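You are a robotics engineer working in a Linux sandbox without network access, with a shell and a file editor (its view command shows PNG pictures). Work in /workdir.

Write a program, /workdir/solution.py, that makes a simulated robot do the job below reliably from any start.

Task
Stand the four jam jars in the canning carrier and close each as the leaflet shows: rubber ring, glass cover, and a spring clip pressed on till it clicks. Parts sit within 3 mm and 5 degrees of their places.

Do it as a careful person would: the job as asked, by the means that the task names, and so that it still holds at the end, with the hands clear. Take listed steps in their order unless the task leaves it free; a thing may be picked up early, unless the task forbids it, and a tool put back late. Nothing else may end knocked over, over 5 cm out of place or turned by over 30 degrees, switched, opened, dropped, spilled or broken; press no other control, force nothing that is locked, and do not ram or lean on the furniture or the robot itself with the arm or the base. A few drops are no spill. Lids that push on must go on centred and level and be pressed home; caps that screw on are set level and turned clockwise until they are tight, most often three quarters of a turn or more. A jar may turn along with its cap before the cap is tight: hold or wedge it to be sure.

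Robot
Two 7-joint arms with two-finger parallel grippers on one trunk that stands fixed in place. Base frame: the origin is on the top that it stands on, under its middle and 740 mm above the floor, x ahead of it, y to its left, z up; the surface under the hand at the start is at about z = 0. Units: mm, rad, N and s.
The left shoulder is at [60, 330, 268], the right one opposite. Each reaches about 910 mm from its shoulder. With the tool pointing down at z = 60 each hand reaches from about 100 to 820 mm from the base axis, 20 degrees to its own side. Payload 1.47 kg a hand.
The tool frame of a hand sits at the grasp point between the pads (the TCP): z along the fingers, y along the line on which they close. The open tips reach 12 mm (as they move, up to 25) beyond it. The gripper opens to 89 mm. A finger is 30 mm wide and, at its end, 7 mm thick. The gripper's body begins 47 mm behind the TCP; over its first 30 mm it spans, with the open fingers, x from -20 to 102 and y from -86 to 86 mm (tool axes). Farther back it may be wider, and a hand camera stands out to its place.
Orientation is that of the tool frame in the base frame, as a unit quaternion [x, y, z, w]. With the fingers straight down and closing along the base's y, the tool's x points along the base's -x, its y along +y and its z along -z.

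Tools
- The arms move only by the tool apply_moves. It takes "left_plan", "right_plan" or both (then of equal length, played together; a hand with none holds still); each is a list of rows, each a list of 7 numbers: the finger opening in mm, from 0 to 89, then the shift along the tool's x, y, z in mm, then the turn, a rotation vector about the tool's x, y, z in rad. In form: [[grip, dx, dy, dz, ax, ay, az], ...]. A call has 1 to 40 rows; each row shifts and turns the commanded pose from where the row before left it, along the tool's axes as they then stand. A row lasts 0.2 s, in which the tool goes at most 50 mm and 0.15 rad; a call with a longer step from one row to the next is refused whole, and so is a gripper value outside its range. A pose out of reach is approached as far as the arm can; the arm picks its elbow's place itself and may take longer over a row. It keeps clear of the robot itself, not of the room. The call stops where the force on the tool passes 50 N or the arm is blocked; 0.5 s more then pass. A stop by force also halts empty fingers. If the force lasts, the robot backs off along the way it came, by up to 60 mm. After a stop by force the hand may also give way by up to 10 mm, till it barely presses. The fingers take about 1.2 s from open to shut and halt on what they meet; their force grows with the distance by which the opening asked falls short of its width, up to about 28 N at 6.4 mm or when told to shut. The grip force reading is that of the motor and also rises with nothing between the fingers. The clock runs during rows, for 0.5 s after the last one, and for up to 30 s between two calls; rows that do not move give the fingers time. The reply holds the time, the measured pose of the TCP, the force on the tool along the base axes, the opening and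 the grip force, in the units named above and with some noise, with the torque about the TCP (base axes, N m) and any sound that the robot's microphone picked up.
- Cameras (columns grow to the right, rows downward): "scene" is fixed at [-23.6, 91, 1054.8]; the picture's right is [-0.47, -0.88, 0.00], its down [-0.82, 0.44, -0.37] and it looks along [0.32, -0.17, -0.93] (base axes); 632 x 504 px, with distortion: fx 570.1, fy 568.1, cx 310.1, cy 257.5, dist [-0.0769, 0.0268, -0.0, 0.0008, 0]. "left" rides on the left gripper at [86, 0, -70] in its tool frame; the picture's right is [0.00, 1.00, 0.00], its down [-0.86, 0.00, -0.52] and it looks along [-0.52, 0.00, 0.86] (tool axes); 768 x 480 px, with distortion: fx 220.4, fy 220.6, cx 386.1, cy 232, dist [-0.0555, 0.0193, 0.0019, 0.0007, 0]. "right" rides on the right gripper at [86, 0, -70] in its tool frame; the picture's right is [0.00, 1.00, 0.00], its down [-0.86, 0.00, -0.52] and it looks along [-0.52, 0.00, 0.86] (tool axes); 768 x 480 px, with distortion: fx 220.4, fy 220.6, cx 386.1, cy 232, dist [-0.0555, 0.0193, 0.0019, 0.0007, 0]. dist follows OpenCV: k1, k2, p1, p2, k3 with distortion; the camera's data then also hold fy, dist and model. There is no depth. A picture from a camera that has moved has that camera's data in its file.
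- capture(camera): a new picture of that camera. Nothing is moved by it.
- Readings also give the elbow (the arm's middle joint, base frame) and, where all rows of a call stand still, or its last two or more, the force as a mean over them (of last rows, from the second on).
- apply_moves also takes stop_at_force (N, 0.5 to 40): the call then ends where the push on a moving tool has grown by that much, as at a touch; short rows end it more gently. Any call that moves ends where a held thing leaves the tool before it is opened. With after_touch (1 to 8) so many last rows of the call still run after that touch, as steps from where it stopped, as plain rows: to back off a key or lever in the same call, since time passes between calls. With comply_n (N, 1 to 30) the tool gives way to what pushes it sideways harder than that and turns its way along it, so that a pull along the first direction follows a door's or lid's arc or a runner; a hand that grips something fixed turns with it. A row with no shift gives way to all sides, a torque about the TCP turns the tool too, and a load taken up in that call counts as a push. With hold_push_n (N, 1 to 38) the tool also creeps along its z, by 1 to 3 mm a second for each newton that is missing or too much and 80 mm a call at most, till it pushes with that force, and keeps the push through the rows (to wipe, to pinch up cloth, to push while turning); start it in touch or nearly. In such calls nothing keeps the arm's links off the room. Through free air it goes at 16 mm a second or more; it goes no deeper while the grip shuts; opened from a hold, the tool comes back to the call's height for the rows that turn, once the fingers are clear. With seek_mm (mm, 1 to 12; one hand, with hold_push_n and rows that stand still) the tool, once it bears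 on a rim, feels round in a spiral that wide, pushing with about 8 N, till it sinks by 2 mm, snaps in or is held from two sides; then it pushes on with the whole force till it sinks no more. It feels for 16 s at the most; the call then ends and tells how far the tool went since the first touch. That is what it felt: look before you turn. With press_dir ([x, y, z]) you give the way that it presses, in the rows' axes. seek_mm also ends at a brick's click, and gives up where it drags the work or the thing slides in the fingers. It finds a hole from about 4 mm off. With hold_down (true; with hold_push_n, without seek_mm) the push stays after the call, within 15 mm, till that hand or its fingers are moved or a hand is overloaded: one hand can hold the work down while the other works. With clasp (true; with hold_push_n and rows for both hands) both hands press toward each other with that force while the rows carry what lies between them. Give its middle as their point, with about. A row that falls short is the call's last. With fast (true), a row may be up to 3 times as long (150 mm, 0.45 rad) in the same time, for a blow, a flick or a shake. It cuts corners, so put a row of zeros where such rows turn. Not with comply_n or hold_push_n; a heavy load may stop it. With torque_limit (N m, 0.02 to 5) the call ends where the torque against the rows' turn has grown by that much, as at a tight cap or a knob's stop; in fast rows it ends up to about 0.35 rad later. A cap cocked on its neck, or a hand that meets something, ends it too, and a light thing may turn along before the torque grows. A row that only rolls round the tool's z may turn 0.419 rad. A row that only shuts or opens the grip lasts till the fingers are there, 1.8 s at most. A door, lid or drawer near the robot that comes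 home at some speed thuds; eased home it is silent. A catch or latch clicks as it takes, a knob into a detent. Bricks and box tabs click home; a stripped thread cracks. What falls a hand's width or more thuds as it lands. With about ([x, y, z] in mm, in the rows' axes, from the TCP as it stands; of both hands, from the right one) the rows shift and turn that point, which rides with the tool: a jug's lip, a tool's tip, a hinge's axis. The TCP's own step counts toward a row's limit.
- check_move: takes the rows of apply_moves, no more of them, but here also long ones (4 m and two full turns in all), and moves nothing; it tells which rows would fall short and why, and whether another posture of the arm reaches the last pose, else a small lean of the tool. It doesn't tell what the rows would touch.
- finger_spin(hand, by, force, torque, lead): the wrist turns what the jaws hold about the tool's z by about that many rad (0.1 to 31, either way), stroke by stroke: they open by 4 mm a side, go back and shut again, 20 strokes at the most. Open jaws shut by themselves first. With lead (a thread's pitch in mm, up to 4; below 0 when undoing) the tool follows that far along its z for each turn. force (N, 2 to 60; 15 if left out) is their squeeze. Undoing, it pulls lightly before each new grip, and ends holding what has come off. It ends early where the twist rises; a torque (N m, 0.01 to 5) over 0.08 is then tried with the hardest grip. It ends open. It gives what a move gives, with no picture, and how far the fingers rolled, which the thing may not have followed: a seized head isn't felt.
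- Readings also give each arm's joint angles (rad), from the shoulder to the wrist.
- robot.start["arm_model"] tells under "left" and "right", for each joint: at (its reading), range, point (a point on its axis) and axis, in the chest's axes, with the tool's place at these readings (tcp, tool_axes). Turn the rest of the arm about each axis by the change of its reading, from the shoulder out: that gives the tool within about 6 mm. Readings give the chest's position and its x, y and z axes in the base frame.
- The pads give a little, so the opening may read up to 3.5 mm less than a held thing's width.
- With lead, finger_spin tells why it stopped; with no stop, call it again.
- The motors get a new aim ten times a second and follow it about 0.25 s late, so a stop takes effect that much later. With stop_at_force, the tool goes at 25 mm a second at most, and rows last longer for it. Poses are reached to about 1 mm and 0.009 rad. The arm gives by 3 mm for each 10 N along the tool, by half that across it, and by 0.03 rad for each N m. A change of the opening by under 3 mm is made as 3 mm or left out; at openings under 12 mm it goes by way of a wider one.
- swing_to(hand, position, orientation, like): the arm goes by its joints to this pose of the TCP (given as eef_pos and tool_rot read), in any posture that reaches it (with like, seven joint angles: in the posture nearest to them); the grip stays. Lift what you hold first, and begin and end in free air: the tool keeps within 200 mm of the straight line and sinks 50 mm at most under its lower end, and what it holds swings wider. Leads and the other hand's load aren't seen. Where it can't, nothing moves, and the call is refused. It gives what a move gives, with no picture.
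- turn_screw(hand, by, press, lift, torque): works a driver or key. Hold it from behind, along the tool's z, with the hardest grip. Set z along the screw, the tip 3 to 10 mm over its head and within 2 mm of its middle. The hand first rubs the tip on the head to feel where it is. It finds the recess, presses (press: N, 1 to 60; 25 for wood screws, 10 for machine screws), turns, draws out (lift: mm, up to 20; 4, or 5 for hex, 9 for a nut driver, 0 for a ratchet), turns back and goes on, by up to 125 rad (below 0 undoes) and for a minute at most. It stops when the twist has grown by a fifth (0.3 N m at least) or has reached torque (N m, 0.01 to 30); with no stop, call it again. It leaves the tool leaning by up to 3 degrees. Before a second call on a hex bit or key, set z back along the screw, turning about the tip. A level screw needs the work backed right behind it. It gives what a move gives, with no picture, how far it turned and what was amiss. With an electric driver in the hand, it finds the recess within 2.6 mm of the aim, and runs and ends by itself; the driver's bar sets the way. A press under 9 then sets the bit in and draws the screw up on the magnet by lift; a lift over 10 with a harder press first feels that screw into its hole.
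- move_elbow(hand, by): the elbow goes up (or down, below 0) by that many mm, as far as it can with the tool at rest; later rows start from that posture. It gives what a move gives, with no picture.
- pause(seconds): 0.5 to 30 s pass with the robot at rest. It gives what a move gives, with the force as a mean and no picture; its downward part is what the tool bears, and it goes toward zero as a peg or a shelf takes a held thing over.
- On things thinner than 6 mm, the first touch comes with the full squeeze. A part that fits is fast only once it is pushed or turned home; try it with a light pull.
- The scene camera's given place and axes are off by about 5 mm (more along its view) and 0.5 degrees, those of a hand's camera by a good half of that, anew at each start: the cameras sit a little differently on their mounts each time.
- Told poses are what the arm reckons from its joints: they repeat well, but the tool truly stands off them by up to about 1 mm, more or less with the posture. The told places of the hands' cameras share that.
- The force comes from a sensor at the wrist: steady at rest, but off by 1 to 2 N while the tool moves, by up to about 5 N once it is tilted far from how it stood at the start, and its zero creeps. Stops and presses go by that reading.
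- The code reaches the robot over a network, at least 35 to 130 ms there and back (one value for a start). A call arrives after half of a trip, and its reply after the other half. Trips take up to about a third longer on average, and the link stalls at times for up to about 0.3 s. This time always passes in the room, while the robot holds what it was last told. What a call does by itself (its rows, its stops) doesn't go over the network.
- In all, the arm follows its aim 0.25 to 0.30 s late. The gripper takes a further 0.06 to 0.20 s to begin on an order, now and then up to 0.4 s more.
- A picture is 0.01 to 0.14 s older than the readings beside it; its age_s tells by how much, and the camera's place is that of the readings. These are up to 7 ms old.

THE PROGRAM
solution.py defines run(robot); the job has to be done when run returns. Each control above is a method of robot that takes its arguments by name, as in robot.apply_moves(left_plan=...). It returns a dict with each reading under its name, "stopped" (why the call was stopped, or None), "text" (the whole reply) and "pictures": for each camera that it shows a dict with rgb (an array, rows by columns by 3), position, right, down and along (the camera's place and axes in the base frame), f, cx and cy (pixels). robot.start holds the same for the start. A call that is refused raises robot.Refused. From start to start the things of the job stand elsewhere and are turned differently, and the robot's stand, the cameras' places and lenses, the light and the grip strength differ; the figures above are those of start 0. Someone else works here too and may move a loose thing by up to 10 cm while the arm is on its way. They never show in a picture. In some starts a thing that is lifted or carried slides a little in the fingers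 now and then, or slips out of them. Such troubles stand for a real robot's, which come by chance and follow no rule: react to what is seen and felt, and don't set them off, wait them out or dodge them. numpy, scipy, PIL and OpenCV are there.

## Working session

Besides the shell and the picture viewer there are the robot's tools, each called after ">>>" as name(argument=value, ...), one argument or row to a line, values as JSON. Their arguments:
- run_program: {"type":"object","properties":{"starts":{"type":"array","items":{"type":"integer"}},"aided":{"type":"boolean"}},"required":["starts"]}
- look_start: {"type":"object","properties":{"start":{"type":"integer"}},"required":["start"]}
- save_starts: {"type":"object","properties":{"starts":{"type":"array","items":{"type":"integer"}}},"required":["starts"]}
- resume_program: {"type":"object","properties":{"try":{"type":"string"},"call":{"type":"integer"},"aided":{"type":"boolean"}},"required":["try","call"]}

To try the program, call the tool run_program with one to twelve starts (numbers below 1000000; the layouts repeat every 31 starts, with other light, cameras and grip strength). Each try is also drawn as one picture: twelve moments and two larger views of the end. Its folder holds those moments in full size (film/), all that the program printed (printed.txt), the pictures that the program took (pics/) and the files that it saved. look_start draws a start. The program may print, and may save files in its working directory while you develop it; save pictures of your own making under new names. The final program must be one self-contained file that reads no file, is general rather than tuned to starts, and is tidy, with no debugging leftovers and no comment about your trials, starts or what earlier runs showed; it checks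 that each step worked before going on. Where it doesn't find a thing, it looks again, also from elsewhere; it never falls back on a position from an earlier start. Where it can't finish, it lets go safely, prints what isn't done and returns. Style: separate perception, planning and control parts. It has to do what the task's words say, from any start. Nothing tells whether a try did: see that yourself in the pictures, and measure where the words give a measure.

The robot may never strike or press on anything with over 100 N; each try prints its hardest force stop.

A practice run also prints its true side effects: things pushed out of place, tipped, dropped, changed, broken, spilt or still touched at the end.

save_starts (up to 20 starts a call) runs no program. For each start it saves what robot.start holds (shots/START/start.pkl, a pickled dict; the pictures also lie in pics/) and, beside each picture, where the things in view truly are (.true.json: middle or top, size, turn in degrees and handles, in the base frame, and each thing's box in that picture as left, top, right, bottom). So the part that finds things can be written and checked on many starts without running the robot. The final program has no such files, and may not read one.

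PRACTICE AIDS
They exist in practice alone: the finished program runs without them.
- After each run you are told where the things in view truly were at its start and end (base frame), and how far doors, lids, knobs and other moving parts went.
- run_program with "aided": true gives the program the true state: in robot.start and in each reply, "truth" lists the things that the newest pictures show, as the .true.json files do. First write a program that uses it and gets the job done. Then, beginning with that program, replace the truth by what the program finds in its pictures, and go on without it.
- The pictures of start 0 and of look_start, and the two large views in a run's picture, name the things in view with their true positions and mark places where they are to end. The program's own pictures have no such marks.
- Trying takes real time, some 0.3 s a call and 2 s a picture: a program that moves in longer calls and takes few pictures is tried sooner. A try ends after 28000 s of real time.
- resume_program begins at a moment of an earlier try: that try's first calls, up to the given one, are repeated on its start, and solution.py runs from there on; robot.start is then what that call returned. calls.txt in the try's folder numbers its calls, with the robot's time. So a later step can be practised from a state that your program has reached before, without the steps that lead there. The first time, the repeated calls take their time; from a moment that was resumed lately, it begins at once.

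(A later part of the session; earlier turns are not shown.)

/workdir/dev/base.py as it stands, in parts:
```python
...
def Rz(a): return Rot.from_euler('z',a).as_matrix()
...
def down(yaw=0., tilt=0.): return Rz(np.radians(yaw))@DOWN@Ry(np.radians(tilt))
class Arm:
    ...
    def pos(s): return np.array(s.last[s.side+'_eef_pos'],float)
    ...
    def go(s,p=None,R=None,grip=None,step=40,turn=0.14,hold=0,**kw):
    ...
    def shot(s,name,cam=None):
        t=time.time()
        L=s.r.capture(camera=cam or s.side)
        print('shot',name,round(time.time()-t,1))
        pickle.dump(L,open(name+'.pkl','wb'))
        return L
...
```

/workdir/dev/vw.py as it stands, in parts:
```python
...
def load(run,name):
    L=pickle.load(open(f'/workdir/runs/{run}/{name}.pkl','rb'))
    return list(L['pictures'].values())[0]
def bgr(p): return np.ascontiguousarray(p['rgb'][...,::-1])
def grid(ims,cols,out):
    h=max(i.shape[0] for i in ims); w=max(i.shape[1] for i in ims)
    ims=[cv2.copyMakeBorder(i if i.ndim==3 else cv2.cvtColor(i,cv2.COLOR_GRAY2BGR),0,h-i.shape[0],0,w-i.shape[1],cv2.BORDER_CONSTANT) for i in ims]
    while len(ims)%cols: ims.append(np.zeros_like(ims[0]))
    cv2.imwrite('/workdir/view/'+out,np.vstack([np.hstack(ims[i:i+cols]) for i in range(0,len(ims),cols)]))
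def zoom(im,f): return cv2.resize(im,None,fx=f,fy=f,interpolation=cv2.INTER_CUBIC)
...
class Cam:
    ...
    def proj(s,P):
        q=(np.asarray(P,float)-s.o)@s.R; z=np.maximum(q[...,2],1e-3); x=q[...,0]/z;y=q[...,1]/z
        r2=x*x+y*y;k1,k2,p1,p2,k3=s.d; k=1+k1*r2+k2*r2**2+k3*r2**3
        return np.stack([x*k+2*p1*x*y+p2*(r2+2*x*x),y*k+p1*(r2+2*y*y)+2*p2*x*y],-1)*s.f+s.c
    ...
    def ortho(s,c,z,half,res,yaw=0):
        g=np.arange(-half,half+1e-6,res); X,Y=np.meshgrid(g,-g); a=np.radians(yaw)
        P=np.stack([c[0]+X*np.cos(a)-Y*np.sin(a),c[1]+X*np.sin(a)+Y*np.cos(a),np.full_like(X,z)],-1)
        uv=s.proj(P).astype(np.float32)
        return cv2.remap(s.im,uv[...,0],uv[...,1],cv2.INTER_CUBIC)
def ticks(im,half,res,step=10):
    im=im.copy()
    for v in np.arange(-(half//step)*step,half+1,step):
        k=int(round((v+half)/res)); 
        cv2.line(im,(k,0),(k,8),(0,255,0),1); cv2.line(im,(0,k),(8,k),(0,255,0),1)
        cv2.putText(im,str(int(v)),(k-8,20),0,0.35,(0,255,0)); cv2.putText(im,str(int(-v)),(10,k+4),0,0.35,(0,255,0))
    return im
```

```bash
cd /workdir; cut -c1-210 runs/004_start0/printed.txt | head -52; cd dev; python3 -c "
import pickle,glob,os
for f in sorted(glob.glob('../runs/004_start0/*.pkl'),key=os.path.getmtime):
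    L=pickle.load(open(f,'rb')); T=L['truth']; T=T['things'] if isinstance(T,dict) else T
    print(os.path.basename(f),[t['centre'][:2] for t in T if 'jar' in t['name'] and abs(t['centre'][0]-265)<5],end='; ')
print(); print(T[0])
"
```

```text
left swing [330. 450. 300.] -> [329.6 450.1 300.1] dR 0.0066 q [-0.42 -0.63  0.    2.39 -0.    1.38 -0.42] [-0.401, -0.641, -0.014, 2.4, -0.007, 1.377, -0.408] stop None t 3.4 wall 4.9
t: 3.4
left_eef_pos: [329.6, 450.1, 300.1]
left_tool_rot: [1.0, 0.001, 0.003, -0.001]
left_contact_force: [0.0, -0.2, -0.2]
left_wrist_torque: [0.02, 0.0, 0.0]
left_grip_width: 88.8
left_gripper_force: 0.1
left_joint angles: [-0.401, -0.641, -0.014, 2.4, -0.007, 1.377, -0.408]
left_elbow: [-63.0, 278.9, 534.2]
right_eef_pos: [364.3, -143.7, 320.9]
right_tool_rot: [0.001, 1.0, -0.001, 0.0]
right_contact_force: [0.0, -0.2, -0.1]
right_wrist_torque: [0.03, 0.0, 0.0]
right_grip_width: 88.8
right_gripper_force: 0.0
right_joint angles: [1.08, -0.463, -0.421, 2.173, -0.187, 1.4, -2.409]
right_elbow: [38.1, -417.0, 552.1]
chest position: [-0.0, -0.0, 267.9]
chest axes: [[1.0, 0.0, 0.0], [0.0, 1.0, 0.0], [0.0, 0.0, 1.0]]
right swing [279. -74. 180.] -> [279.3 -73.7 180.5] dR 0.002 q [ 0.86 -0.4   0.    2.57  0.    0.96 -2.28] [0.866, -0.396, -0.002, 2.573, -0.002, 0.965, -2.276] stop None t 4.6 wall 2.0
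right swing [243. -38. 180.] -> [243.2 -38.1 180.1] dR 0.0028 q [ 1.01 -0.37  0.    2.55  0.    0.96  2.58] [0.953, -0.367, 0.056, 2.55, 0.023, 0.962, 2.564] stop None t 11.9 wall 6.4
right swing [207. -74. 180.] -> [207.2 -74.  179.4] dR 0.0057 q [ 1.05 -0.56  0.    2.7   0.    1.01  1.05] [1.016, -0.565, 0.031, 2.7, 0.021, 1.004, 1.033] stop None t 15.4 wall 3.0
right swing [ 243. -110.  180.] -> [ 243.  -109.9  179.7] dR 0.0024 q [ 0.88 -0.6   0.    2.72  0.    1.02 -0.69] [0.869, -0.602, 0.009, 2.723, 0.003, 1.021, -0.696] stop None t 19.2 wall 3.2
right swing [217. -74. 130.] -> [216.9 -73.9 130. ] dR 0.0075 q [ 1.02 -0.44  0.    2.77  0.    0.82  1.02] [0.988, -0.442, 0.037, 2.766, 0.017, 0.819, 1.005] stop None t 23.0 wall 2.6
right swing [207. -74. 260.] -> [207.3 -73.9 260. ] dR 0.006 q [ 1.05 -0.63  0.    2.51  0.    1.27  1.05] [1.002, -0.632, 0.04, 2.506, 0.021, 1.267, 1.03] stop None t 25.4 wall 1.5
right swing [194.6 -74.  130.2] -> [194.6 -73.9 129.8] dR 0.0051 q [ 1.33 -0.57  0.    2.91 -0.62  0.79  1.77] [1.279, -0.562, 0.059, 2.909, -0.581, 0.777, 1.751] stop None t 28.0 wall 1.9
right swing [260.9 -91.9 183.6] -> [260.9 -91.9 183.4] dR 0.0058 q [ 0.65 -0.47  0.    2.64  0.4   1.06  1.22] [0.62, -0.468, 0.023, 2.637, 0.414, 1.063, 1.203] stop None t 31.0 wall 1.9
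right swing [ 370. -345.  200.] -> [ 370.  -345.7  200.1] dR 0.0045 q [-0.05 -0.53  0.    2.61  0.    1.06 -0.05] [-0.045, -0.531, -0.005, 2.615, -0.002, 1.054, -0.051] stop None t 34.2 wall 3.5
right swing [ 304. -345.   68.] -> [ 304.5 -345.2   67.6] dR 0.004 q [-0.06 -0.49  0.    3.02  0.    0.61 -0.06] [-0.052, -0.487, -0.012, 3.021, -0.01, 0.604, -0.054] stop None t 35.5 wall 1.3
right swing [ 370. -279.   68.] -> [ 370.3 -279.1   68.3] dR 0.0053 q [ 0.16 -0.2   0.    2.79  0.    0.55  1.73] [0.127, -0.202, 0.038, 2.789, 0.009, 0.557, 1.728] stop None t 39.3 wall 3.4
right swing [ 370. -411.   68.] -> [ 370.4 -411.1   67.8] dR 0.002 q [-0.26 -0.18  0.    2.77  0.    0.55 -1.83] [-0.222, -0.178, -0.037, 2.766, -0.01, 0.557, -1.82] stop None t 45.2 wall 5.2
right swing [ 374. -345.   58.] -> [ 374.2 -344.7   58.4] dR 0.0045 q [-0.05 -0.17  0.    2.8   0.    0.51 -0.05] [-0.079, -0.168, 0.035, 2.796, 0.014, 0.513, -0.054] stop None t 49.0 wall 4.0
right swing [ 370. -445.  200.] -> [ 370.  -444.8  200.1] dR 0.0049 q [-0.36 -0.45  0.    2.55  0.    1.04 -0.36] [-0.354, -0.45, -0.002, 2.555, 0.003, 1.035, -0.356] stop None t 51.4 wall 1.5
right swing [ 156. -527.   54.] -> [ 155.9 -527.    53.6] dR 0.0049 q [-1.12 -0.55  0.    3.11  0.    0.58 -1.12] [-1.096, -0.548, -0.035, 3.114, -0.026, 0.579, -1.103] stop None t 53.0 wall 2.3
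right swing [ 232. -451.   54.] -> [ 232.3 -451.2   54.3] dR 0.0047 q [-0.61 -0.61  0.    3.14  0.    0.61  0.96] [-0.618, -0.607, 0.012, 3.143, 0.007, 0.606, 0.96] stop None t 57.2 wall 2.8
right swing [ 191.7 -565.9   54. ] -> [ 191.7 -566.2   54. ] dR 0.0022 q [-1.06 -0.31  0.    2.95  0.    0.51 -1.83] [-1.093, -0.309, 0.035, 2.946, 0.026, 0.504, -1.848] stop None t 62.2 wall 3.6
right swing [ 234.8 -529.9   54. ] -> [ 234.7 -529.8   54.1] dR 0.0046 q [-0.85 -0.33  0.    2.96  0.    0.51 -0.05] [-0.857, -0.33, 0.007, 2.962, -0.002, 0.511, -0.049] stop None t 66.0 wall 3.1
right swing [ 330. -450.  300.] -> [ 330.2 -449.9  300.2] dR 0.0028 q [-0.42 -0.63  0.    2.39  0.    1.38 -0.42] [-0.408, -0.634, -0.007, 2.393, -0.003, 1.382, -0.412] stop None t 68.9 wall 2.7
left swing [279. -74. 180.] -> [278.4 -74.5 180.1] dR 0.002 q [ 1.07  0.02  0.    2.16 -0.    0.96 -2.07] [0.911, 0.023, 0.166, 2.159, -0.003, 0.962, -2.063] stop None t 71.6 wall 2.7
left swing [243. -38. 180.] -> [243.4 -37.8 180.6] dR 0.0 q [ 1.11 -0.14  0.    2.33 -0.    0.94 -0.46] [1.025, -0.136, 0.08, 2.334, 0.014, 0.944, -0.473] stop None t 75.2 wall 2.7
left swing [207. -74. 180.] -> [207.3 -74.  180.1] dR 0.0049 q [ 1.22 -0.07  0.    2.27 -0.    0.95  1.22] [1.093, -0.072, 0.126, 2.265, 0.01, 0.951, 1.215] stop None t 79.0 wall 2.4
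left swing [ 243. -110.  180.] -> [ 243.3 -110.   180.1] dR 0.0047 q [ 1.18  0.07  0.    2.1  -0.    0.97  2.75] [1.038, 0.077, 0.14, 2.093, -0.012, 0.976, 2.756] stop None t 82.5 wall 3.6
left swing [217. -74. 130.] -> [217.  -73.8 130.4] dR 0.0028 q [ 1.2   0.02  0.    2.32 -0.    0.8   1.2 ] [0.984, 0.017, 0.215, 2.325, -0.002, 0.799, 1.203] stop None t 86.1 wall 2.1
left swing [207. -74. 260.] -> [207.3 -73.8 260.5] dR 0.0028 q [ 1.22 -0.15  0.    2.11 -0.    1.18  1.22] [1.171, -0.154, 0.047, 2.114, 0.009, 1.18, 1.213] stop None t 88.4 wall 1.2
left swing [194.6 -74.  130.2] -> [194.5 -73.9 129.9] dR 0.0031 q [ 1.42 -0.02  0.    2.42 -0.63  0.78  1.88] [1.189, -0.023, 0.229, 2.417, -0.63, 0.78, 1.885] stop None t 91.0 wall 1.2
left swing [260.9 -56.1 183.6] -> [260.7 -56.5 184.3] dR 0.0043 q [ 0.94 -0.09  0.    2.32  0.44  0.91  1.46] [0.984, -0.096, -0.04, 2.32, 0.44, 0.908, 1.461] stop None t 94.1 wall 2.1
left swing [189. 118. 125.] -> [189.  118.1 125.2] dR 0.0072 q [ 1.02 -0.67  0.    2.93 -0.    0.88  1.02] [0.984, -0.675, 0.047, 2.934, 0.033, 0.88, 0.995] stop None t 96.6 wall 1.6
left swing [265. 194. 125.] -> [264.9 194.6 125.5] dR 0.0028 q [ 0.59 -0.68  0.    2.94 -0.    0.89 -0.99] [0.59, -0.684, -0.009, 2.937, -0.005, 0.892, -0.984] stop None t 100.7 wall 2.6
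left swing [265.  62. 125.] -> [265.1  62.2 124.9] dR 0.0035 q [ 0.92 -0.29  0.    2.66 -0.    0.77  2.49] [0.864, -0.284, 0.054, 2.656, 0.021, 0.773, 2.473] stop None t 106.4 wall 4.5
left swing [269. 118. 115.] -> [268.9 117.7 114.4] dR 0.0072 q [ 0.79 -0.41  0.    2.8  -0.    0.76  0.79] [0.78, -0.41, 0.016, 2.796, 0.003, 0.759, 0.789] stop None t 110.1 wall 3.0
left go [269. 118. 145.] -> [269.1 118.  145.2] dR 0.0 F [-0.1, 0.0, -0.3] w 88.8 0.0 stop None t 112.0 wall 1.0 []
kr0.pkl [[265.0, 118.0]]; kr1.pkl [[265.0, 118.0]]; kr2.pkl [[265.0, 118.0]]; kr3.pkl [[265.0, 118.0]]; kr4.pkl [[265.0, 118.0]]; kr5.pkl [[265.0, 118.0]]; kr6.pkl [[265.0, 118.0]]; kr7.pkl [[265.0, 118.0]]; r0.pkl [[265.0, 118.0]]; r1.pkl [[265.0, 118.0]]; r2.pkl [[265.0, 118.0]]; r3.pkl [[265.0, 118.0]]; c0.pkl [[265.0, 118.0]]; c1.pkl [[265.0, 118.0]]; c2.pkl [[265.0, 118.0]]; c3.pkl [[265.0, 118.0]]; kl0.pkl [[265.0, 118.0]]; kl1.pkl [[265.0, 118.0]]; kl2.pkl [[265.0, 118.0]]; kl3.pkl [[265.0, 118.0]]; kl4.pkl [[265.0, 118.0]]; kl5.pkl [[265.0, 118.0]]; kl6.pkl [[265.0, 118.0]]; kl7.pkl [[265.0, 118.0]]; j0.pkl [[263.0, 63.0]]; j1.pkl [[263.0, 63.0]]; j2.pkl [[263.0, 63.0]]; j3.pkl [[263.0, 63.0]]; v0.pkl [[263.0, 63.0]]; v1.pkl [[263.0, 63.0]]; g89.pkl [[263.0, 63.0]]; g70.pkl [[263.0, 63.0]]; g55.pkl [[263.0, 63.0]]; g40.pkl [[263.0, 63.0]]; g20.pkl [[263.0, 63.0]]; g0.pkl [[263.0, 63.0]]; 
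{'name': 'canning carrier', 'centre': [243.0, -74.0, 33.0], 'size': [206.0, 196.0, 65.0], 'yaw': -159.0, 'tilt': 0, 'foot_top_z': [0.0, 65.0]}
```

```bash
cd /workdir/dev; cat > cal0.py <<'E'
from vw import *
from scipy.optimize import least_squares
np.set_printoptions(precision=3,suppress=True,linewidth=160)
r='004_start0'
K=np.array([[k,2*np.pi*j/(6*k)] for k in range(1,7) for j in range(6*k)])
def holes(rad,z,pose):
    rr=np.array(rad)[K[:,0].astype(int)-1]; a=K[:,1]+pose[2]
    return np.c_[pose[0]+rr*np.cos(a),pose[1]+rr*np.sin(a),np.full(len(rr),z)]
def dots(c):
    g=np.log(cv2.cvtColor(c.im,cv2.COLOR_BGR2GRAY).astype(np.float32)+5)
    d=cv2.GaussianBlur(g,(0,0),3)-cv2.GaussianBlur(g,(0,0),1.3)
    m=(d==cv2.dilate(d,np.ones((5,5))))&(d>0.05); m[:3]=0;m[-3:]=0;m[:,:3]=0;m[:,-3:]=0
    y,x=np.nonzero(m)
    ox=0.5*(d[y,x-1]-d[y,x+1])/(d[y,x-1]+d[y,x+1]-2*d[y,x]); oy=0.5*(d[y-1,x]-d[y+1,x])/(d[y-1,x]+d[y+1,x]-2*d[y,x])
    return np.c_[x+ox,y+oy]
def visible(c,P,pose):
    ok=np.ones(len(P),bool)
    for a in np.radians([45,135,225,315]):
        C=np.array(pose[:2])+62.2*np.array([np.cos(a+pose[2]),np.sin(a+pose[2])])
        for z in np.linspace(4,26,12):
            Q=P+(c.o-P)*((z-P[:,2])/(c.o[2]-P[:,2]))[:,None]
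            d=np.linalg.norm(Q[:,:2]-C,axis=1); ok&=(d<28-4)|(d>32+4)
    return ok
res={}
for h in 'rl':
    pics=[load(r,f'k{h}{i}') for i in range(8)]
    D=[dots(Cam(p)) for p in pics]
    x=np.r_[0,0,0,0,0,0,243,-74,np.radians(-159),4,11.5,26.8,42.1,57.4,72.7,86]
    for gate in (6,4,2.5,1.5,1.5):
        obs=[]
        for p,d in zip(pics,D):
            c=Cam(p,x[:3],x[3:6]);P=holes(x[10:],x[9],x[6:9]);uv=c.proj(P);v=visible(c,P,x[6:9])
            dist=np.linalg.norm(uv[:,None]-d[None],axis=2);j=dist.argmin(1);ok=v&(dist.min(1)<gate)
            obs.append((np.nonzero(ok)[0],d[j[ok]]))
        def f(x,sep=False):
            o=[(Cam(p,x[:3],x[3:6]).proj(holes(x[10:],x[9],x[6:9])[i])-uv) for p,(i,uv) in zip(pics,obs)]
            return o if sep else np.concatenate(o).ravel()
        s=least_squares(f,x,loss='soft_l1',f_scale=0.5,x_scale='jac');x=s.x
    print(h,x[:3],np.degrees(x[3:6]),x[6:8],np.degrees(x[8]),x[9:],'rms',np.sqrt(np.mean(s.fun**2)))
    for o in f(x,True): print('  ',len(o),o.mean(0),o.std(0))
    res[h]=x
pickle.dump(res,open('cal0.pkl','wb'))
E
python3 cal0.py
```

```text
r [ 1.488  0.368 -2.961] [-0.221 -0.163 -0.061] [242.332 -74.727] -159.28277760610817 [ 5.827 11.307 26.407 41.488 56.572 71.686 84.825] rms 0.14485787822604637
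   76 [ 0.06  -0.024] [0.086 0.132]
   77 [-0.052 -0.039] [0.132 0.112]
   76 [0.03  0.126] [0.1   0.103]
   77 [0.047 0.002] [0.177 0.128]
   73 [-0.026  0.086] [0.139 0.17 ]
   72 [ 0.006 -0.014] [0.157 0.182]
   74 [ 0.01  -0.073] [0.118 0.138]
   60 [-0.074 -0.084] [0.095 0.097]
l [-2.161 -1.413  4.963] [ 0.226  0.051 -0.118] [243.055 -73.355] -159.33871311495363 [ 6.455 11.35  26.467 41.656 56.824 71.998 85.197] rms 0.1376371186234715
   74 [-0.123  0.038] [0.079 0.078]
   76 [-0.01  0.02] [0.108 0.074]
   74 [-0.056  0.025] [0.073 0.103]
   76 [ 0.026 -0.185] [0.144 0.095]
   69 [0.048 0.072] [0.16  0.228]
   70 [0.032 0.051] [0.102 0.098]
   74 [ 0.002 -0.011] [0.089 0.128]
   59 [0.124 0.004] [0.104 0.127]
```

```bash
cd /workdir/dev; cat > geo0.py <<'E'
from vw import *
from scipy.ndimage import map_coordinates
np.set_printoptions(precision=2,suppress=True,linewidth=160)
r='004_start0';cal=pickle.load(open('cal0.pkl','rb'))
def C(n,h): return Cam(load(r,n),cal[h][:3],cal[h][3:6])
x=cal['r']
# pocket rim height by agreement between views
cs=[C(f'kr{i}','r') for i in range(8)]
ims=[]
for z in (24,26,28):
    a=np.mean([c.ortho(x[6:8],z,105,0.35,np.degrees(x[8])).astype(float) for c in cs],0).astype(np.uint8); ims.append(ticks(a,105,0.35))
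cs=[C(f'r{i}','r') for i in range(4)]
a=np.mean([c.ortho((370,-345),18,42,0.14,0).astype(float) for c in cs],0).astype(np.uint8); ims.append(ticks(a,42,0.14,5))
cs=[C(f'c{i}','r') for i in range(4)]
a=np.mean([c.ortho((232,-527),14,42,0.14,44).astype(float) for c in cs],0).astype(np.uint8); ims.append(ticks(a,42,0.14,5))
cs=[C(f'j{i}','l') for i in range(3)]
a=np.mean([c.ortho((263,63),75,42,0.14,0).astype(float) for c in cs],0).astype(np.uint8); ims.append(ticks(a,42,0.14,5))
grid(ims,3,'a.png')
def crop(c,P,w,f):
    u,v=c.proj(np.array(P,float)).astype(int); return zoom(c.im[max(0,v-w):v+w,max(0,u-w):u+w],f)
ims=[crop(C(f'j{i}','l'),(263,63,60),75,4) for i in (1,2,3)]+[crop(C(f'v{i}','l'),(445,-19,6),75,4) for i in (0,1)]
ims.append(crop(Cam(load('003_start0','j2')),(260,118,55),75,4))
grid([np.clip(i*1.6,0,255).astype(np.uint8) for i in ims],3,'b.png')
E
python3 geo0.py
```

```text
(no output)
```

View /workdir/view/a.png

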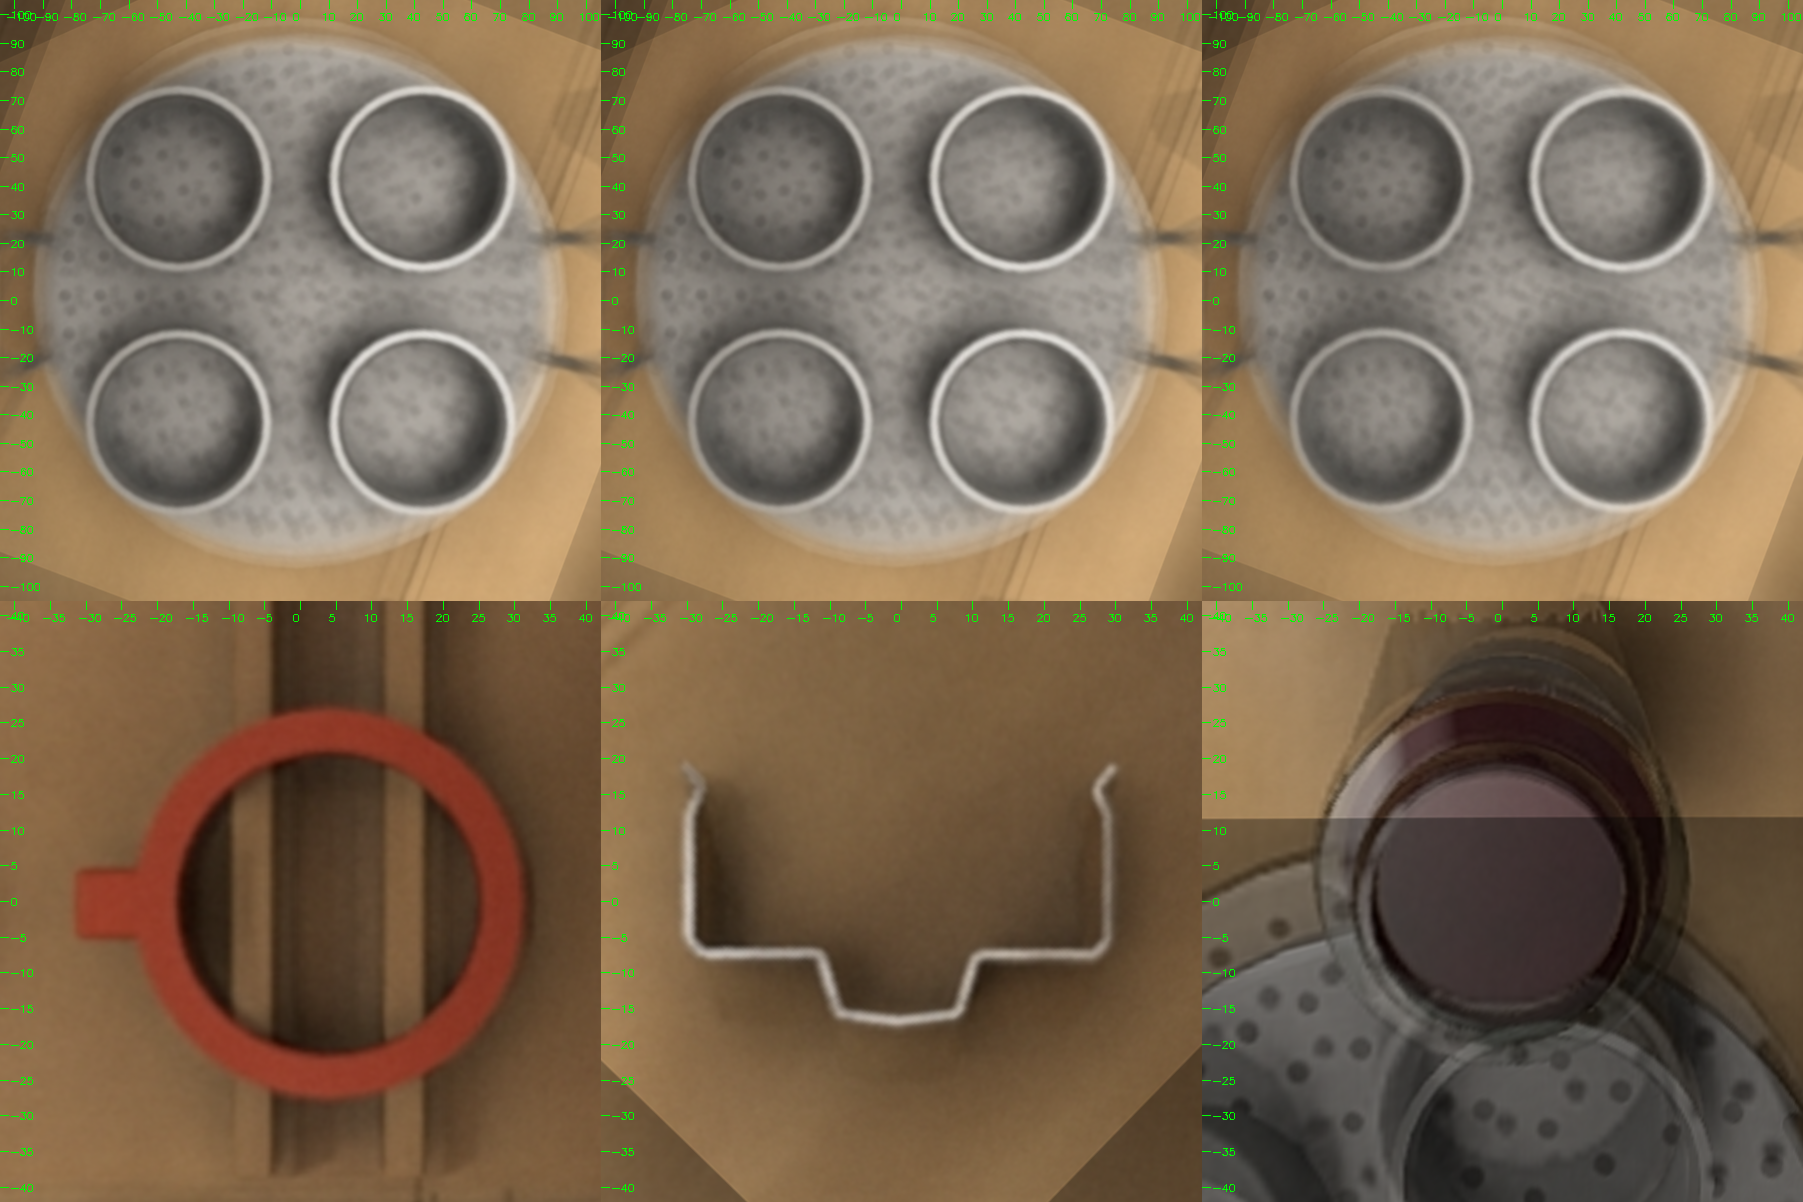

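View /workdir/view/b.png

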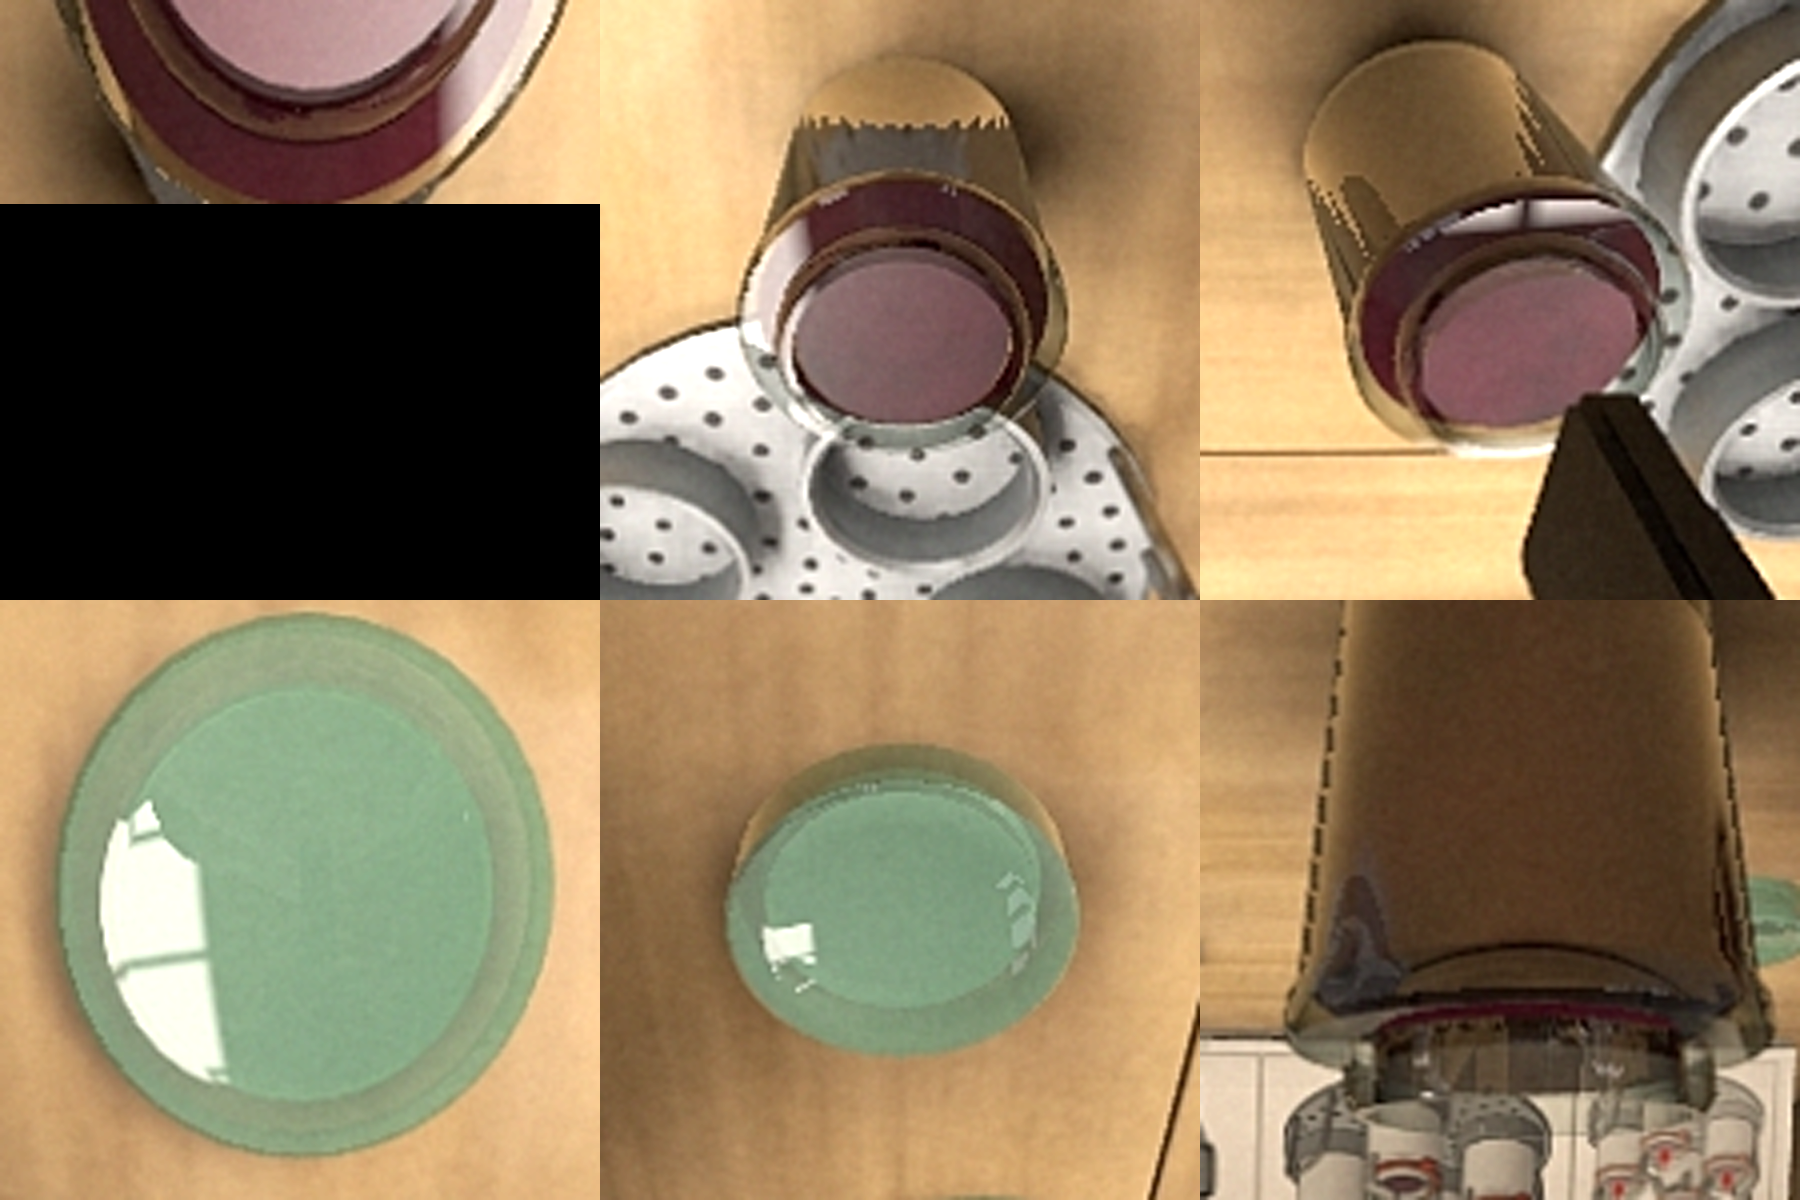

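```bash
cd /workdir/dev; cat >> base.py <<'E'
def tip(w): return 12+np.sqrt(55**2-(35.465-(88.8-w)/2)**2)-42.04
def things(L,key):
    T=L['truth']; T=T['things'] if isinstance(T,dict) else T
    return [t for t in T if key in t['name']]
def near(L,key,xy):
    T=things(L,key)
    if not T: return None
    t=min(T,key=lambda t:np.hypot(*(np.array(t['centre'][:2])-xy[:2]))); print('   truth',key,t['centre'],t['yaw'],t['tilt'],t['size'],t['foot_top_z']); return t
def _touch(s,d,f=4,step=1.5,**kw):
    L=s.go(s.p+np.array(d,float),step=step,stop_at_force=f,**kw); 
    x=[l for l in L['text'].split('\n') if not l.startswith(('left','right','chest','t:'))]
    if x: print('   TEXT',x)
    return L
Arm.touch=_touch
def _setgrip(s,g):
    s.grip=g; L=s.last=s.r.apply_moves(**{s.side+'_plan':[[float(g),0,0,0,0,0,0]]*2}); print('   grip',g,'->',L[s.side+'_grip_width'],L[s.side+'_gripper_force'],s.pos(),L[s.side+'_contact_force'],L['stopped'],L['t']);return L
Arm.setgrip=_setgrip
E
cat > ex3.py <<'E'
def run(robot):
    Lh=Arm(robot,'left'); Rh=Arm(robot,'right')
    Rh.swing([380,-450,250],down(180))
    Lh.swing([400,420,200],down(180))
    Lh.swing([400,420,70],down(180))
    for w in (89,55,20):
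        Lh.setgrip(w); Lh.go([400,420,tip(w)+6]); Lh.touch([0,0,-12],3); print('tip',w,tip(w)); Lh.last=robot.pause(seconds=0.5); print(Lh.pos(),Lh.last['left_contact_force']); Lh.go([400,420,40])
    Lh.setgrip(80); Lh.go([400,420,150])
    KL=np.array([243.05,-73.35,0]);KR=np.array([242.33,-74.73,0]);ky=-159.3
    Rk=Rz(np.radians(ky))
    pockets=[Rk@[42*a,42*b,0] for a,b in ((-1,-1),(-1,1))]
    for pk,j0 in zip(pockets,((309,222),(274,322))):
        yaw=180+20.7+45*(1 if j0[0]==309 else -1)
        Lh.swing([*j0,150],down(yaw)); t=near(Lh.shot('a'),'jar',j0); c=np.array(t['centre'])
        Lh.go([c[0],c[1],150]);Lh.go([c[0],c[1],42+tip(54)]); Lh.setgrip(45); Lh.go([c[0],c[1],150]); Lh.shot(f'jarheld{j0[0]}')
        P=KL+pk; Lh.swing([P[0],P[1],150],down(yaw)); Lh.go([P[0],P[1],42+tip(54)+34]); Lh.shot(f'jarover{j0[0]}')
        Lh.touch([0,0,-34],4,3); Lh.setgrip(66); Lh.go([P[0],P[1],150]); near(Lh.shot(f'jarin{j0[0]}'),'jar',P);print(P); Lh.setgrip(80)
    Lh.swing([330,350,250],down(180))
    # ring
    Rh.swing([374,-345.3,100],down(180)); Rh.setgrip(62); Rh.go([374,-345.3,15+tip(62)+5]); Rh.touch([0,0,-10],3); Rh.shot('ringtouch')
    Rh.go(Rh.p+[0,0,1.2+tip(54)-tip(62)]); 
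    Rh.setgrip(53); Rh.shot('ring53'); Rh.go(Rh.p+[0,0,40],step=10); near(Rh.shot('ringup53'),'ring',[370,-345])
    Rh.go(Rh.p+[0,0,-39],step=10);
    for g in (50,46,40):
        Rh.setgrip(g); near(Rh.shot(f'ring{g}'),'ring',[370,-345])
    Rh.setgrip(62);Rh.go(Rh.p+[0,0,40],step=10); near(Rh.shot('ringafter'),'ring',[370,-345])
E
cat base.py ex3.py > ../solution.py
```

```text
(no output)
```

>>> run_program(
  starts=[0],
  aided=true,
)

```text
start 0: the program ran to its end; ended at 86 s after 71 calls; force stops 0; side effects: none; picture: runs/005_start0/film.png
truly, at the start (base frame, mm): canning carrier middle [243.0, -74.0, 33.0], turned -159.0 degrees; fresh jam jar middle [265.0, 118.0, 38.0], turned 5.0 degrees; rubber sealing ring middle [283.0, -255.0, 17.0], turned -89.0 degrees; glass cover middle [437.0, 281.0, 6.0], turned -44.0 degrees; fresh jam jar middle [274.0, 322.0, 38.0], turned -41.0 degrees; rubber sealing ring middle [280.0, -345.0, 17.0], turned -90.0 degrees; glass cover middle [427.0, 92.0, 6.0], turned 97.0 degrees; fresh jam jar middle [309.0, 222.0, 38.0], turned -119.0 degrees; rubber sealing ring middle [370.0, -255.0, 17.0], turned -90.0 degrees; glass cover middle [413.0, 176.0, 6.0], turned -179.0 degrees; fresh jam jar middle [511.0, -142.0, 38.0], turned 75.0 degrees; rubber sealing ring middle [370.0, -345.0, 17.0], turned -90.0 degrees; glass cover middle [445.0, -19.0, 6.0], turned -130.0 degrees; spring clip middle [232.0, -527.0, 7.0], turned 44.0 degrees; spring clip middle [168.0, -359.0, 7.0], turned -150.0 degrees; spring clip middle [508.0, -380.0, 7.0], turned 129.0 degrees
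truly, at the end (base frame, mm): canning carrier middle [243.0, -74.0, 33.0], turned -159.0 degrees; fresh jam jar middle [265.0, 118.0, 38.0], turned 5.0 degrees; rubber sealing ring middle [283.0, -255.0, 17.0], turned -89.0 degrees; glass cover middle [437.0, 281.0, 6.0], turned -44.0 degrees; fresh jam jar middle [298.0, -98.0, 43.0], turned -40.0 degrees; rubber sealing ring middle [280.0, -345.0, 17.0], turned -90.0 degrees; glass cover middle [427.0, 92.0, 6.0], turned 97.0 degrees; fresh jam jar middle [268.0, -20.0, 43.0], turned -119.0 degrees; rubber sealing ring middle [370.0, -255.0, 17.0], turned -90.0 degrees; glass cover middle [413.0, 176.0, 6.0], turned -179.0 degrees; fresh jam jar middle [511.0, -142.0, 38.0], turned 75.0 degrees; rubber sealing ring middle [371.0, -345.0, 17.0], turned -90.0 degrees; glass cover middle [445.0, -19.0, 6.0], turned -130.0 degrees; spring clip middle [232.0, -527.0, 7.0], turned 44.0 degrees; spring clip middle [168.0, -359.0, 7.0], turned -150.0 degrees; spring clip middle [508.0, -380.0, 7.0], turned 129.0 degrees
0.1 stop None t 63.3 wall 1.7 []
   truth jar [298.0, -98.0, 43.0] -40.0 0 [54.0, 54.0, 75.0] [5.0, 80.0]
[297.18459273 -97.79270586   0.        ]
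   grip 80 -> 80.0 0.2 [296.8 -97.1 150.1] [-0.2, -0.1, 0.0] None 64.7
left swing [330. 350. 250.] -> [330.8 349.2 250.6] dR 0.0057 q [-0.07 -0.73  0.    2.59 -0.    1.28 -0.07] [-0.072, -0.728, 0.0, 2.592, 0.002, 1.274, -0.068] stop None t 67.5 wall 3.1
right swing [ 374.  -345.3  100. ] -> [ 373.9 -345.3   99.4] dR 0.004 q [-0.05 -0.31  0.    2.76  0.    0.68 -0.05] [-0.047, -0.302, 0.0, 2.761, 0.0, 0.686, -0.047] stop None t 68.8 wall 2.4
   grip 62 -> 62.0 0.0 [ 374.  -345.4   99.6] [0.3, -0.5, 0.2] None 70.4
right go [ 374.  -345.3   40.3] -> [ 374.  -345.1   40.5] dR 0.0063 F [-0.1, -0.6, 0.0] w 62.0 0.1 stop None t 71.3 wall 1.2 []
right go [ 374.  -345.3   30.3] -> [ 374.  -345.4   35.3] dR 0.004 F [-0.2, -0.2, 0.4] w 62.0 0.0 stop stopped in row 6 (right hand): the force on the tool changed by as much as was asked; the commanded pose now lies on the row's line, as far along as the tool got t 73.0 wall 2.4 []
   TEXT ["stopped in row 6 (right hand): the force on the tool changed by as much as was asked; the commanded pose now lies on the row's line, as far along as the tool got"]
right go [ 374.  -345.4   38.1] -> [ 373.8 -345.5   37.5] dR 0.0 F [0.1, -0.4, -0.1] w 62.0 0.2 stop None t 73.8 wall 1.0 []
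   grip 53 -> 53.2 0.8 [ 374.4 -345.1   39.5] [-0.5, -0.5, 3.2] None 75.2
right go [ 374.  -345.4   78.1] -> [ 373.3 -345.2   78. ] dR 0.0 F [-0.1, -0.5, -0.1] w 52.8 0.2 stop None t 76.6 wall 1.8 []
   truth ring [371.0, -345.0, 17.0] -90.0 0 [55.0, 63.0, 3.0] [15.0, 18.0]
right go [ 374.  -345.4   39.1] -> [ 374.  -344.8   39.6] dR 0.0 F [-1.5, -0.3, 5.9] w 52.8 0.0 stop None t 78.0 wall 2.2 []
   grip 50 -> 47.6 2.1 [ 374.4 -345.1   40.9] [-1.4, -1.1, 5.0] None 79.9
   truth ring [371.0, -345.0, 17.0] -90.0 0 [55.0, 63.0, 3.0] [15.0, 18.0]
   grip 46 -> 44.8 0.7 [ 374.4 -344.9   41.3] [-1.5, 0.3, 4.7] None 80.9
   truth ring [371.0, -345.0, 17.0] -90.0 0 [55.0, 63.0, 3.0] [15.0, 18.0]
   grip 40 -> 40.0 0.0 [ 374.1 -345.2   41.5] [-0.9, -0.7, 5.6] None 82.3
   truth ring [371.0, -345.0, 17.0] -90.0 0 [55.0, 63.0, 3.0] [15.0, 18.0]
   grip 62 -> 62.0 0.2 [ 373.8 -345.2   41.7] [-0.1, -0.5, 0.3] None 84.2
right go [ 374.  -345.4   79.1] -> [ 373.2 -345.3   79.2] dR 0.004 F [-0.2, -0.7, -0.1] w 62.0 0.0 stop None t 85.5 wall 2.4 []
   truth ring [371.0, -345.0, 17.0] -90.0 0 [55.0, 63.0, 3.0] [15.0, 18.0]
```

```bash
cd /workdir; cut -c1-170 runs/005_start0/printed.txt | grep -v swing; cat -n runs/005_start0/calls.txt | tail -3
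```

```text
   grip 89 -> 88.8 0.0 [399.7 419.9  70. ] [-0.1, -0.2, -0.1] None 8.8
left go [400.  420.   17.9] -> [400.1 420.3  17.6] dR 0.0035 F [0.1, -0.3, -0.3] w 88.8 0.1 stop None t 9.8 wall 1.3 []
left go [400.  420.    5.9] -> [400.1 420.   12.4] dR 0.0049 F [0.1, 0.1, 0.3] w 88.8 0.1 stop stopped in row 6 (left hand): the force on the tool changed by as much as w
   TEXT ["stopped in row 6 (left hand): the force on the tool changed by as much as was asked; the commanded pose now lies on the row's line, as far along as the tool got
tip 89 11.913912511230698
[400.  420.   12.5] [0.1, 0.1, 0.3]
left go [400. 420.  40.] -> [399.6 420.5  39.9] dR 0.0 F [-0.2, 0.2, -0.2] w 88.8 0.1 stop None t 13.4 wall 1.5 []
   grip 55 -> 54.8 0.0 [399.7 420.4  39.8] [0.0, 0.1, 0.0] None 15.0
left go [400.  420.   27.7] -> [399.9 420.4  27.9] dR 0.004 F [-0.1, -0.1, -0.1] w 54.8 0.0 stop None t 15.8 wall 1.1 []
left go [400.  420.   15.7] -> [400.1 420.1  22.1] dR 0.004 F [0.0, 0.0, 0.3] w 54.8 0.0 stop stopped in row 6 (left hand): the force on the tool changed by as much as wa
   TEXT ["stopped in row 6 (left hand): the force on the tool changed by as much as was asked; the commanded pose now lies on the row's line, as far along as the tool got
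tip 55 21.732007639263898
[400.  420.1  22.1] [0.0, -0.1, 0.3]
left go [400. 420.  40.] -> [399.  419.8  39.7] dR 0.0 F [-0.2, 0.0, -0.1] w 54.8 0.0 stop None t 19.3 wall 1.4 []
   grip 20 -> 20.0 0.0 [399.2 419.9  39.7] [-0.1, 0.0, 0.0] None 20.9
left go [400.  420.   30.9] -> [399.8 419.9  30.8] dR 0.0 F [-0.2, 0.1, 0.0] w 20.0 0.1 stop None t 21.6 wall 1.4 []
left go [400.  420.   18.9] -> [400.3 420.   25.1] dR 0.0 F [0.0, 0.1, 0.5] w 20.0 0.1 stop stopped in row 6 (left hand): the force on the tool changed by as much as was 
   TEXT ["stopped in row 6 (left hand): the force on the tool changed by as much as was asked; the commanded pose now lies on the row's line, as far along as the tool got
tip 20 24.94968789691392
[400.1 420.   25.1] [-0.2, 0.1, 0.3]
left go [400. 420.  40.] -> [399.  419.8  40.2] dR 0.0 F [-0.1, 0.0, -0.3] w 20.0 0.1 stop None t 25.1 wall 1.0 []
   grip 80 -> 80.0 0.0 [399.2 419.8  40.1] [-0.1, 0.1, -0.2] None 27.1
left go [400. 420. 150.] -> [399.3 420.3 150.2] dR 0.004 F [-0.1, 0.2, -0.2] w 80.0 0.0 stop None t 28.2 wall 1.8 []
   truth jar [309.0, 222.0, 38.0] -119.0 0 [54.0, 54.0, 75.0] [0.0, 75.0]
left go [309. 222. 150.] -> [308.7 222.  150. ] dR 0.0006 F [0.0, 0.2, 0.0] w 80.0 0.0 stop None t 31.9 wall 1.3 []
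left go [309.  222.   63.9] -> [308.7 221.6  63.9] dR 0.0021 F [-0.2, 0.1, 0.1] w 80.0 0.0 stop None t 33.0 wall 1.2 []
   grip 45 -> 53.6 22.5 [308.7 221.7  64. ] [0.2, -0.1, 0.0] None 34.6
left go [309. 222. 150.] -> [308.6 222.5 150.4] dR 0.0021 F [0.0, 0.0, -2.6] w 53.6 23.1 stop None t 35.9 wall 2.2 []
left go [267.5 -19.2  97.9] -> [267.7 -19.4  98.1] dR 0.0006 F [0.1, 0.1, -2.5] w 53.6 22.9 stop None t 38.5 wall 2.7 []
left go [267.5 -19.2  63.9] -> [267.6 -19.5  69.2] dR 0.0021 F [-0.1, 0.0, -2.5] w 53.6 22.7 stop stopped in row 12 (left hand): the force on the tool changed by as much 
   TEXT ["stopped in row 12 (left hand): the force on the tool changed by as much as was asked; the commanded pose now lies on the row's line, as far along as the tool go
   grip 66 -> 66.0 0.0 [267.6 -19.5  69.2] [-0.2, 0.1, -0.1] None 43.1
left go [267.5 -19.2 150. ] -> [267.2 -17.9 149.8] dR 0.002 F [-0.1, 0.1, -0.4] w 66.0 0.0 stop None t 44.2 wall 1.6 []
   truth jar [268.0, -20.0, 43.0] -119.0 0 [54.0, 54.0, 75.0] [5.0, 80.0]
[267.49270586 -19.21540727   0.        ]
   grip 80 -> 80.0 0.0 [267.6 -18.9 149.9] [-0.1, -0.1, -0.1] None 45.7
   truth jar [274.0, 322.0, 38.0] -41.0 0 [54.0, 54.0, 75.0] [0.0, 75.0]
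left go [274. 322. 150.] -> [274.3 322.  150. ] dR 0.0042 F [-0.2, -0.1, 0.1] w 80.4 0.1 stop None t 50.1 wall 1.3 []
left go [274.  322.   63.9] -> [273.8 321.7  64.4] dR 0.0061 F [0.2, -0.2, -0.1] w 80.4 0.1 stop None t 51.3 wall 1.1 []
   grip 45 -> 53.6 27.5 [273.7 321.6  64.3] [0.4, 0.3, 0.0] None 53.5
left go [274. 322. 150.] -> [273.3 322.5 149.1] dR 0.0047 F [0.2, -0.2, -2.9] w 53.6 27.9 stop None t 54.6 wall 2.1 []
left go [297.2 -97.8  97.9] -> [297.4 -98.5  98.4] dR 0.0031 F [-0.2, -0.2, -2.1] w 53.6 27.6 stop None t 57.6 wall 2.6 []
left go [297.2 -97.8  63.9] -> [297.7 -98.2  69.3] dR 0.0031 F [0.4, -0.9, -2.3] w 53.6 27.6 stop stopped in row 12 (left hand): the force on the tool changed by as much 
   TEXT ["stopped in row 12 (left hand): the force on the tool changed by as much as was asked; the commanded pose now lies on the row's line, as far along as the tool go
   grip 66 -> 66.0 0.0 [296.8 -97.6  69.1] [-0.1, -0.2, -0.1] None 62.1
left go [297.2 -97.8 150. ] -> [296.2 -97.6 149.8] dR 0.0 F [-0.4, -0.4, -0.1] w 66.0 0.1 stop None t 63.3 wall 1.7 []
   truth jar [298.0, -98.0, 43.0] -40.0 0 [54.0, 54.0, 75.0] [5.0, 80.0]
[297.18459273 -97.79270586   0.        ]
   grip 80 -> 80.0 0.2 [296.8 -97.1 150.1] [-0.2, -0.1, 0.0] None 64.7
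   grip 62 -> 62.0 0.0 [ 374.  -345.4   99.6] [0.3, -0.5, 0.2] None 70.4
right go [ 374.  -345.3   40.3] -> [ 374.  -345.1   40.5] dR 0.0063 F [-0.1, -0.6, 0.0] w 62.0 0.1 stop None t 71.3 wall 1.2 []
right go [ 374.  -345.3   30.3] -> [ 374.  -345.4   35.3] dR 0.004 F [-0.2, -0.2, 0.4] w 62.0 0.0 stop stopped in row 6 (right hand): the force on the tool changed by as 
   TEXT ["stopped in row 6 (right hand): the force on the tool changed by as much as was asked; the commanded pose now lies on the row's line, as far along as the tool go
right go [ 374.  -345.4   38.1] -> [ 373.8 -345.5   37.5] dR 0.0 F [0.1, -0.4, -0.1] w 62.0 0.2 stop None t 73.8 wall 1.0 []
   grip 53 -> 53.2 0.8 [ 374.4 -345.1   39.5] [-0.5, -0.5, 3.2] None 75.2
right go [ 374.  -345.4   78.1] -> [ 373.3 -345.2   78. ] dR 0.0 F [-0.1, -0.5, -0.1] w 52.8 0.2 stop None t 76.6 wall 1.8 []
   truth ring [371.0, -345.0, 17.0] -90.0 0 [55.0, 63.0, 3.0] [15.0, 18.0]
right go [ 374.  -345.4   39.1] -> [ 374.  -344.8   39.6] dR 0.0 F [-1.5, -0.3, 5.9] w 52.8 0.0 stop None t 78.0 wall 2.2 []
   grip 50 -> 47.6 2.1 [ 374.4 -345.1   40.9] [-1.4, -1.1, 5.0] None 79.9
   truth ring [371.0, -345.0, 17.0] -90.0 0 [55.0, 63.0, 3.0] [15.0, 18.0]
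   grip 46 -> 44.8 0.7 [ 374.4 -344.9   41.3] [-1.5, 0.3, 4.7] None 80.9
   truth ring [371.0, -345.0, 17.0] -90.0 0 [55.0, 63.0, 3.0] [15.0, 18.0]
   grip 40 -> 40.0 0.0 [ 374.1 -345.2   41.5] [-0.9, -0.7, 5.6] None 82.3
   truth ring [371.0, -345.0, 17.0] -90.0 0 [55.0, 63.0, 3.0] [15.0, 18.0]
   grip 62 -> 62.0 0.2 [ 373.8 -345.2   41.7] [-0.1, -0.5, 0.3] None 84.2
right go [ 374.  -345.4   79.1] -> [ 373.2 -345.3   79.2] dR 0.004 F [-0.2, -0.7, -0.1] w 62.0 0.0 stop None t 85.5 wall 2.4 []
   truth ring [371.0, -345.0, 17.0] -90.0 0 [55.0, 63.0, 3.0] [15.0, 18.0]
    69	69 84.2 s apply_moves
    70	70 85.5 s apply_moves
    71	71 85.5 s capture
```

```bash
cd /workdir/dev; python3 -c "
from vw import *
r='005_start0'
ims=[zoom(bgr(load(r,n))[170:350,270:500],2.6) for n in ['ringtouch','ring53','ring40','jarover309']]
ims+=[zoom(bgr(load('004_start0',n))[230:410,270:500],2.6) for n in ['g55','g20']]
grid([(255*(i/255.)**0.6).astype(np.uint8) for i in ims],3,'a.png')
"
```

```text
(no output)
```

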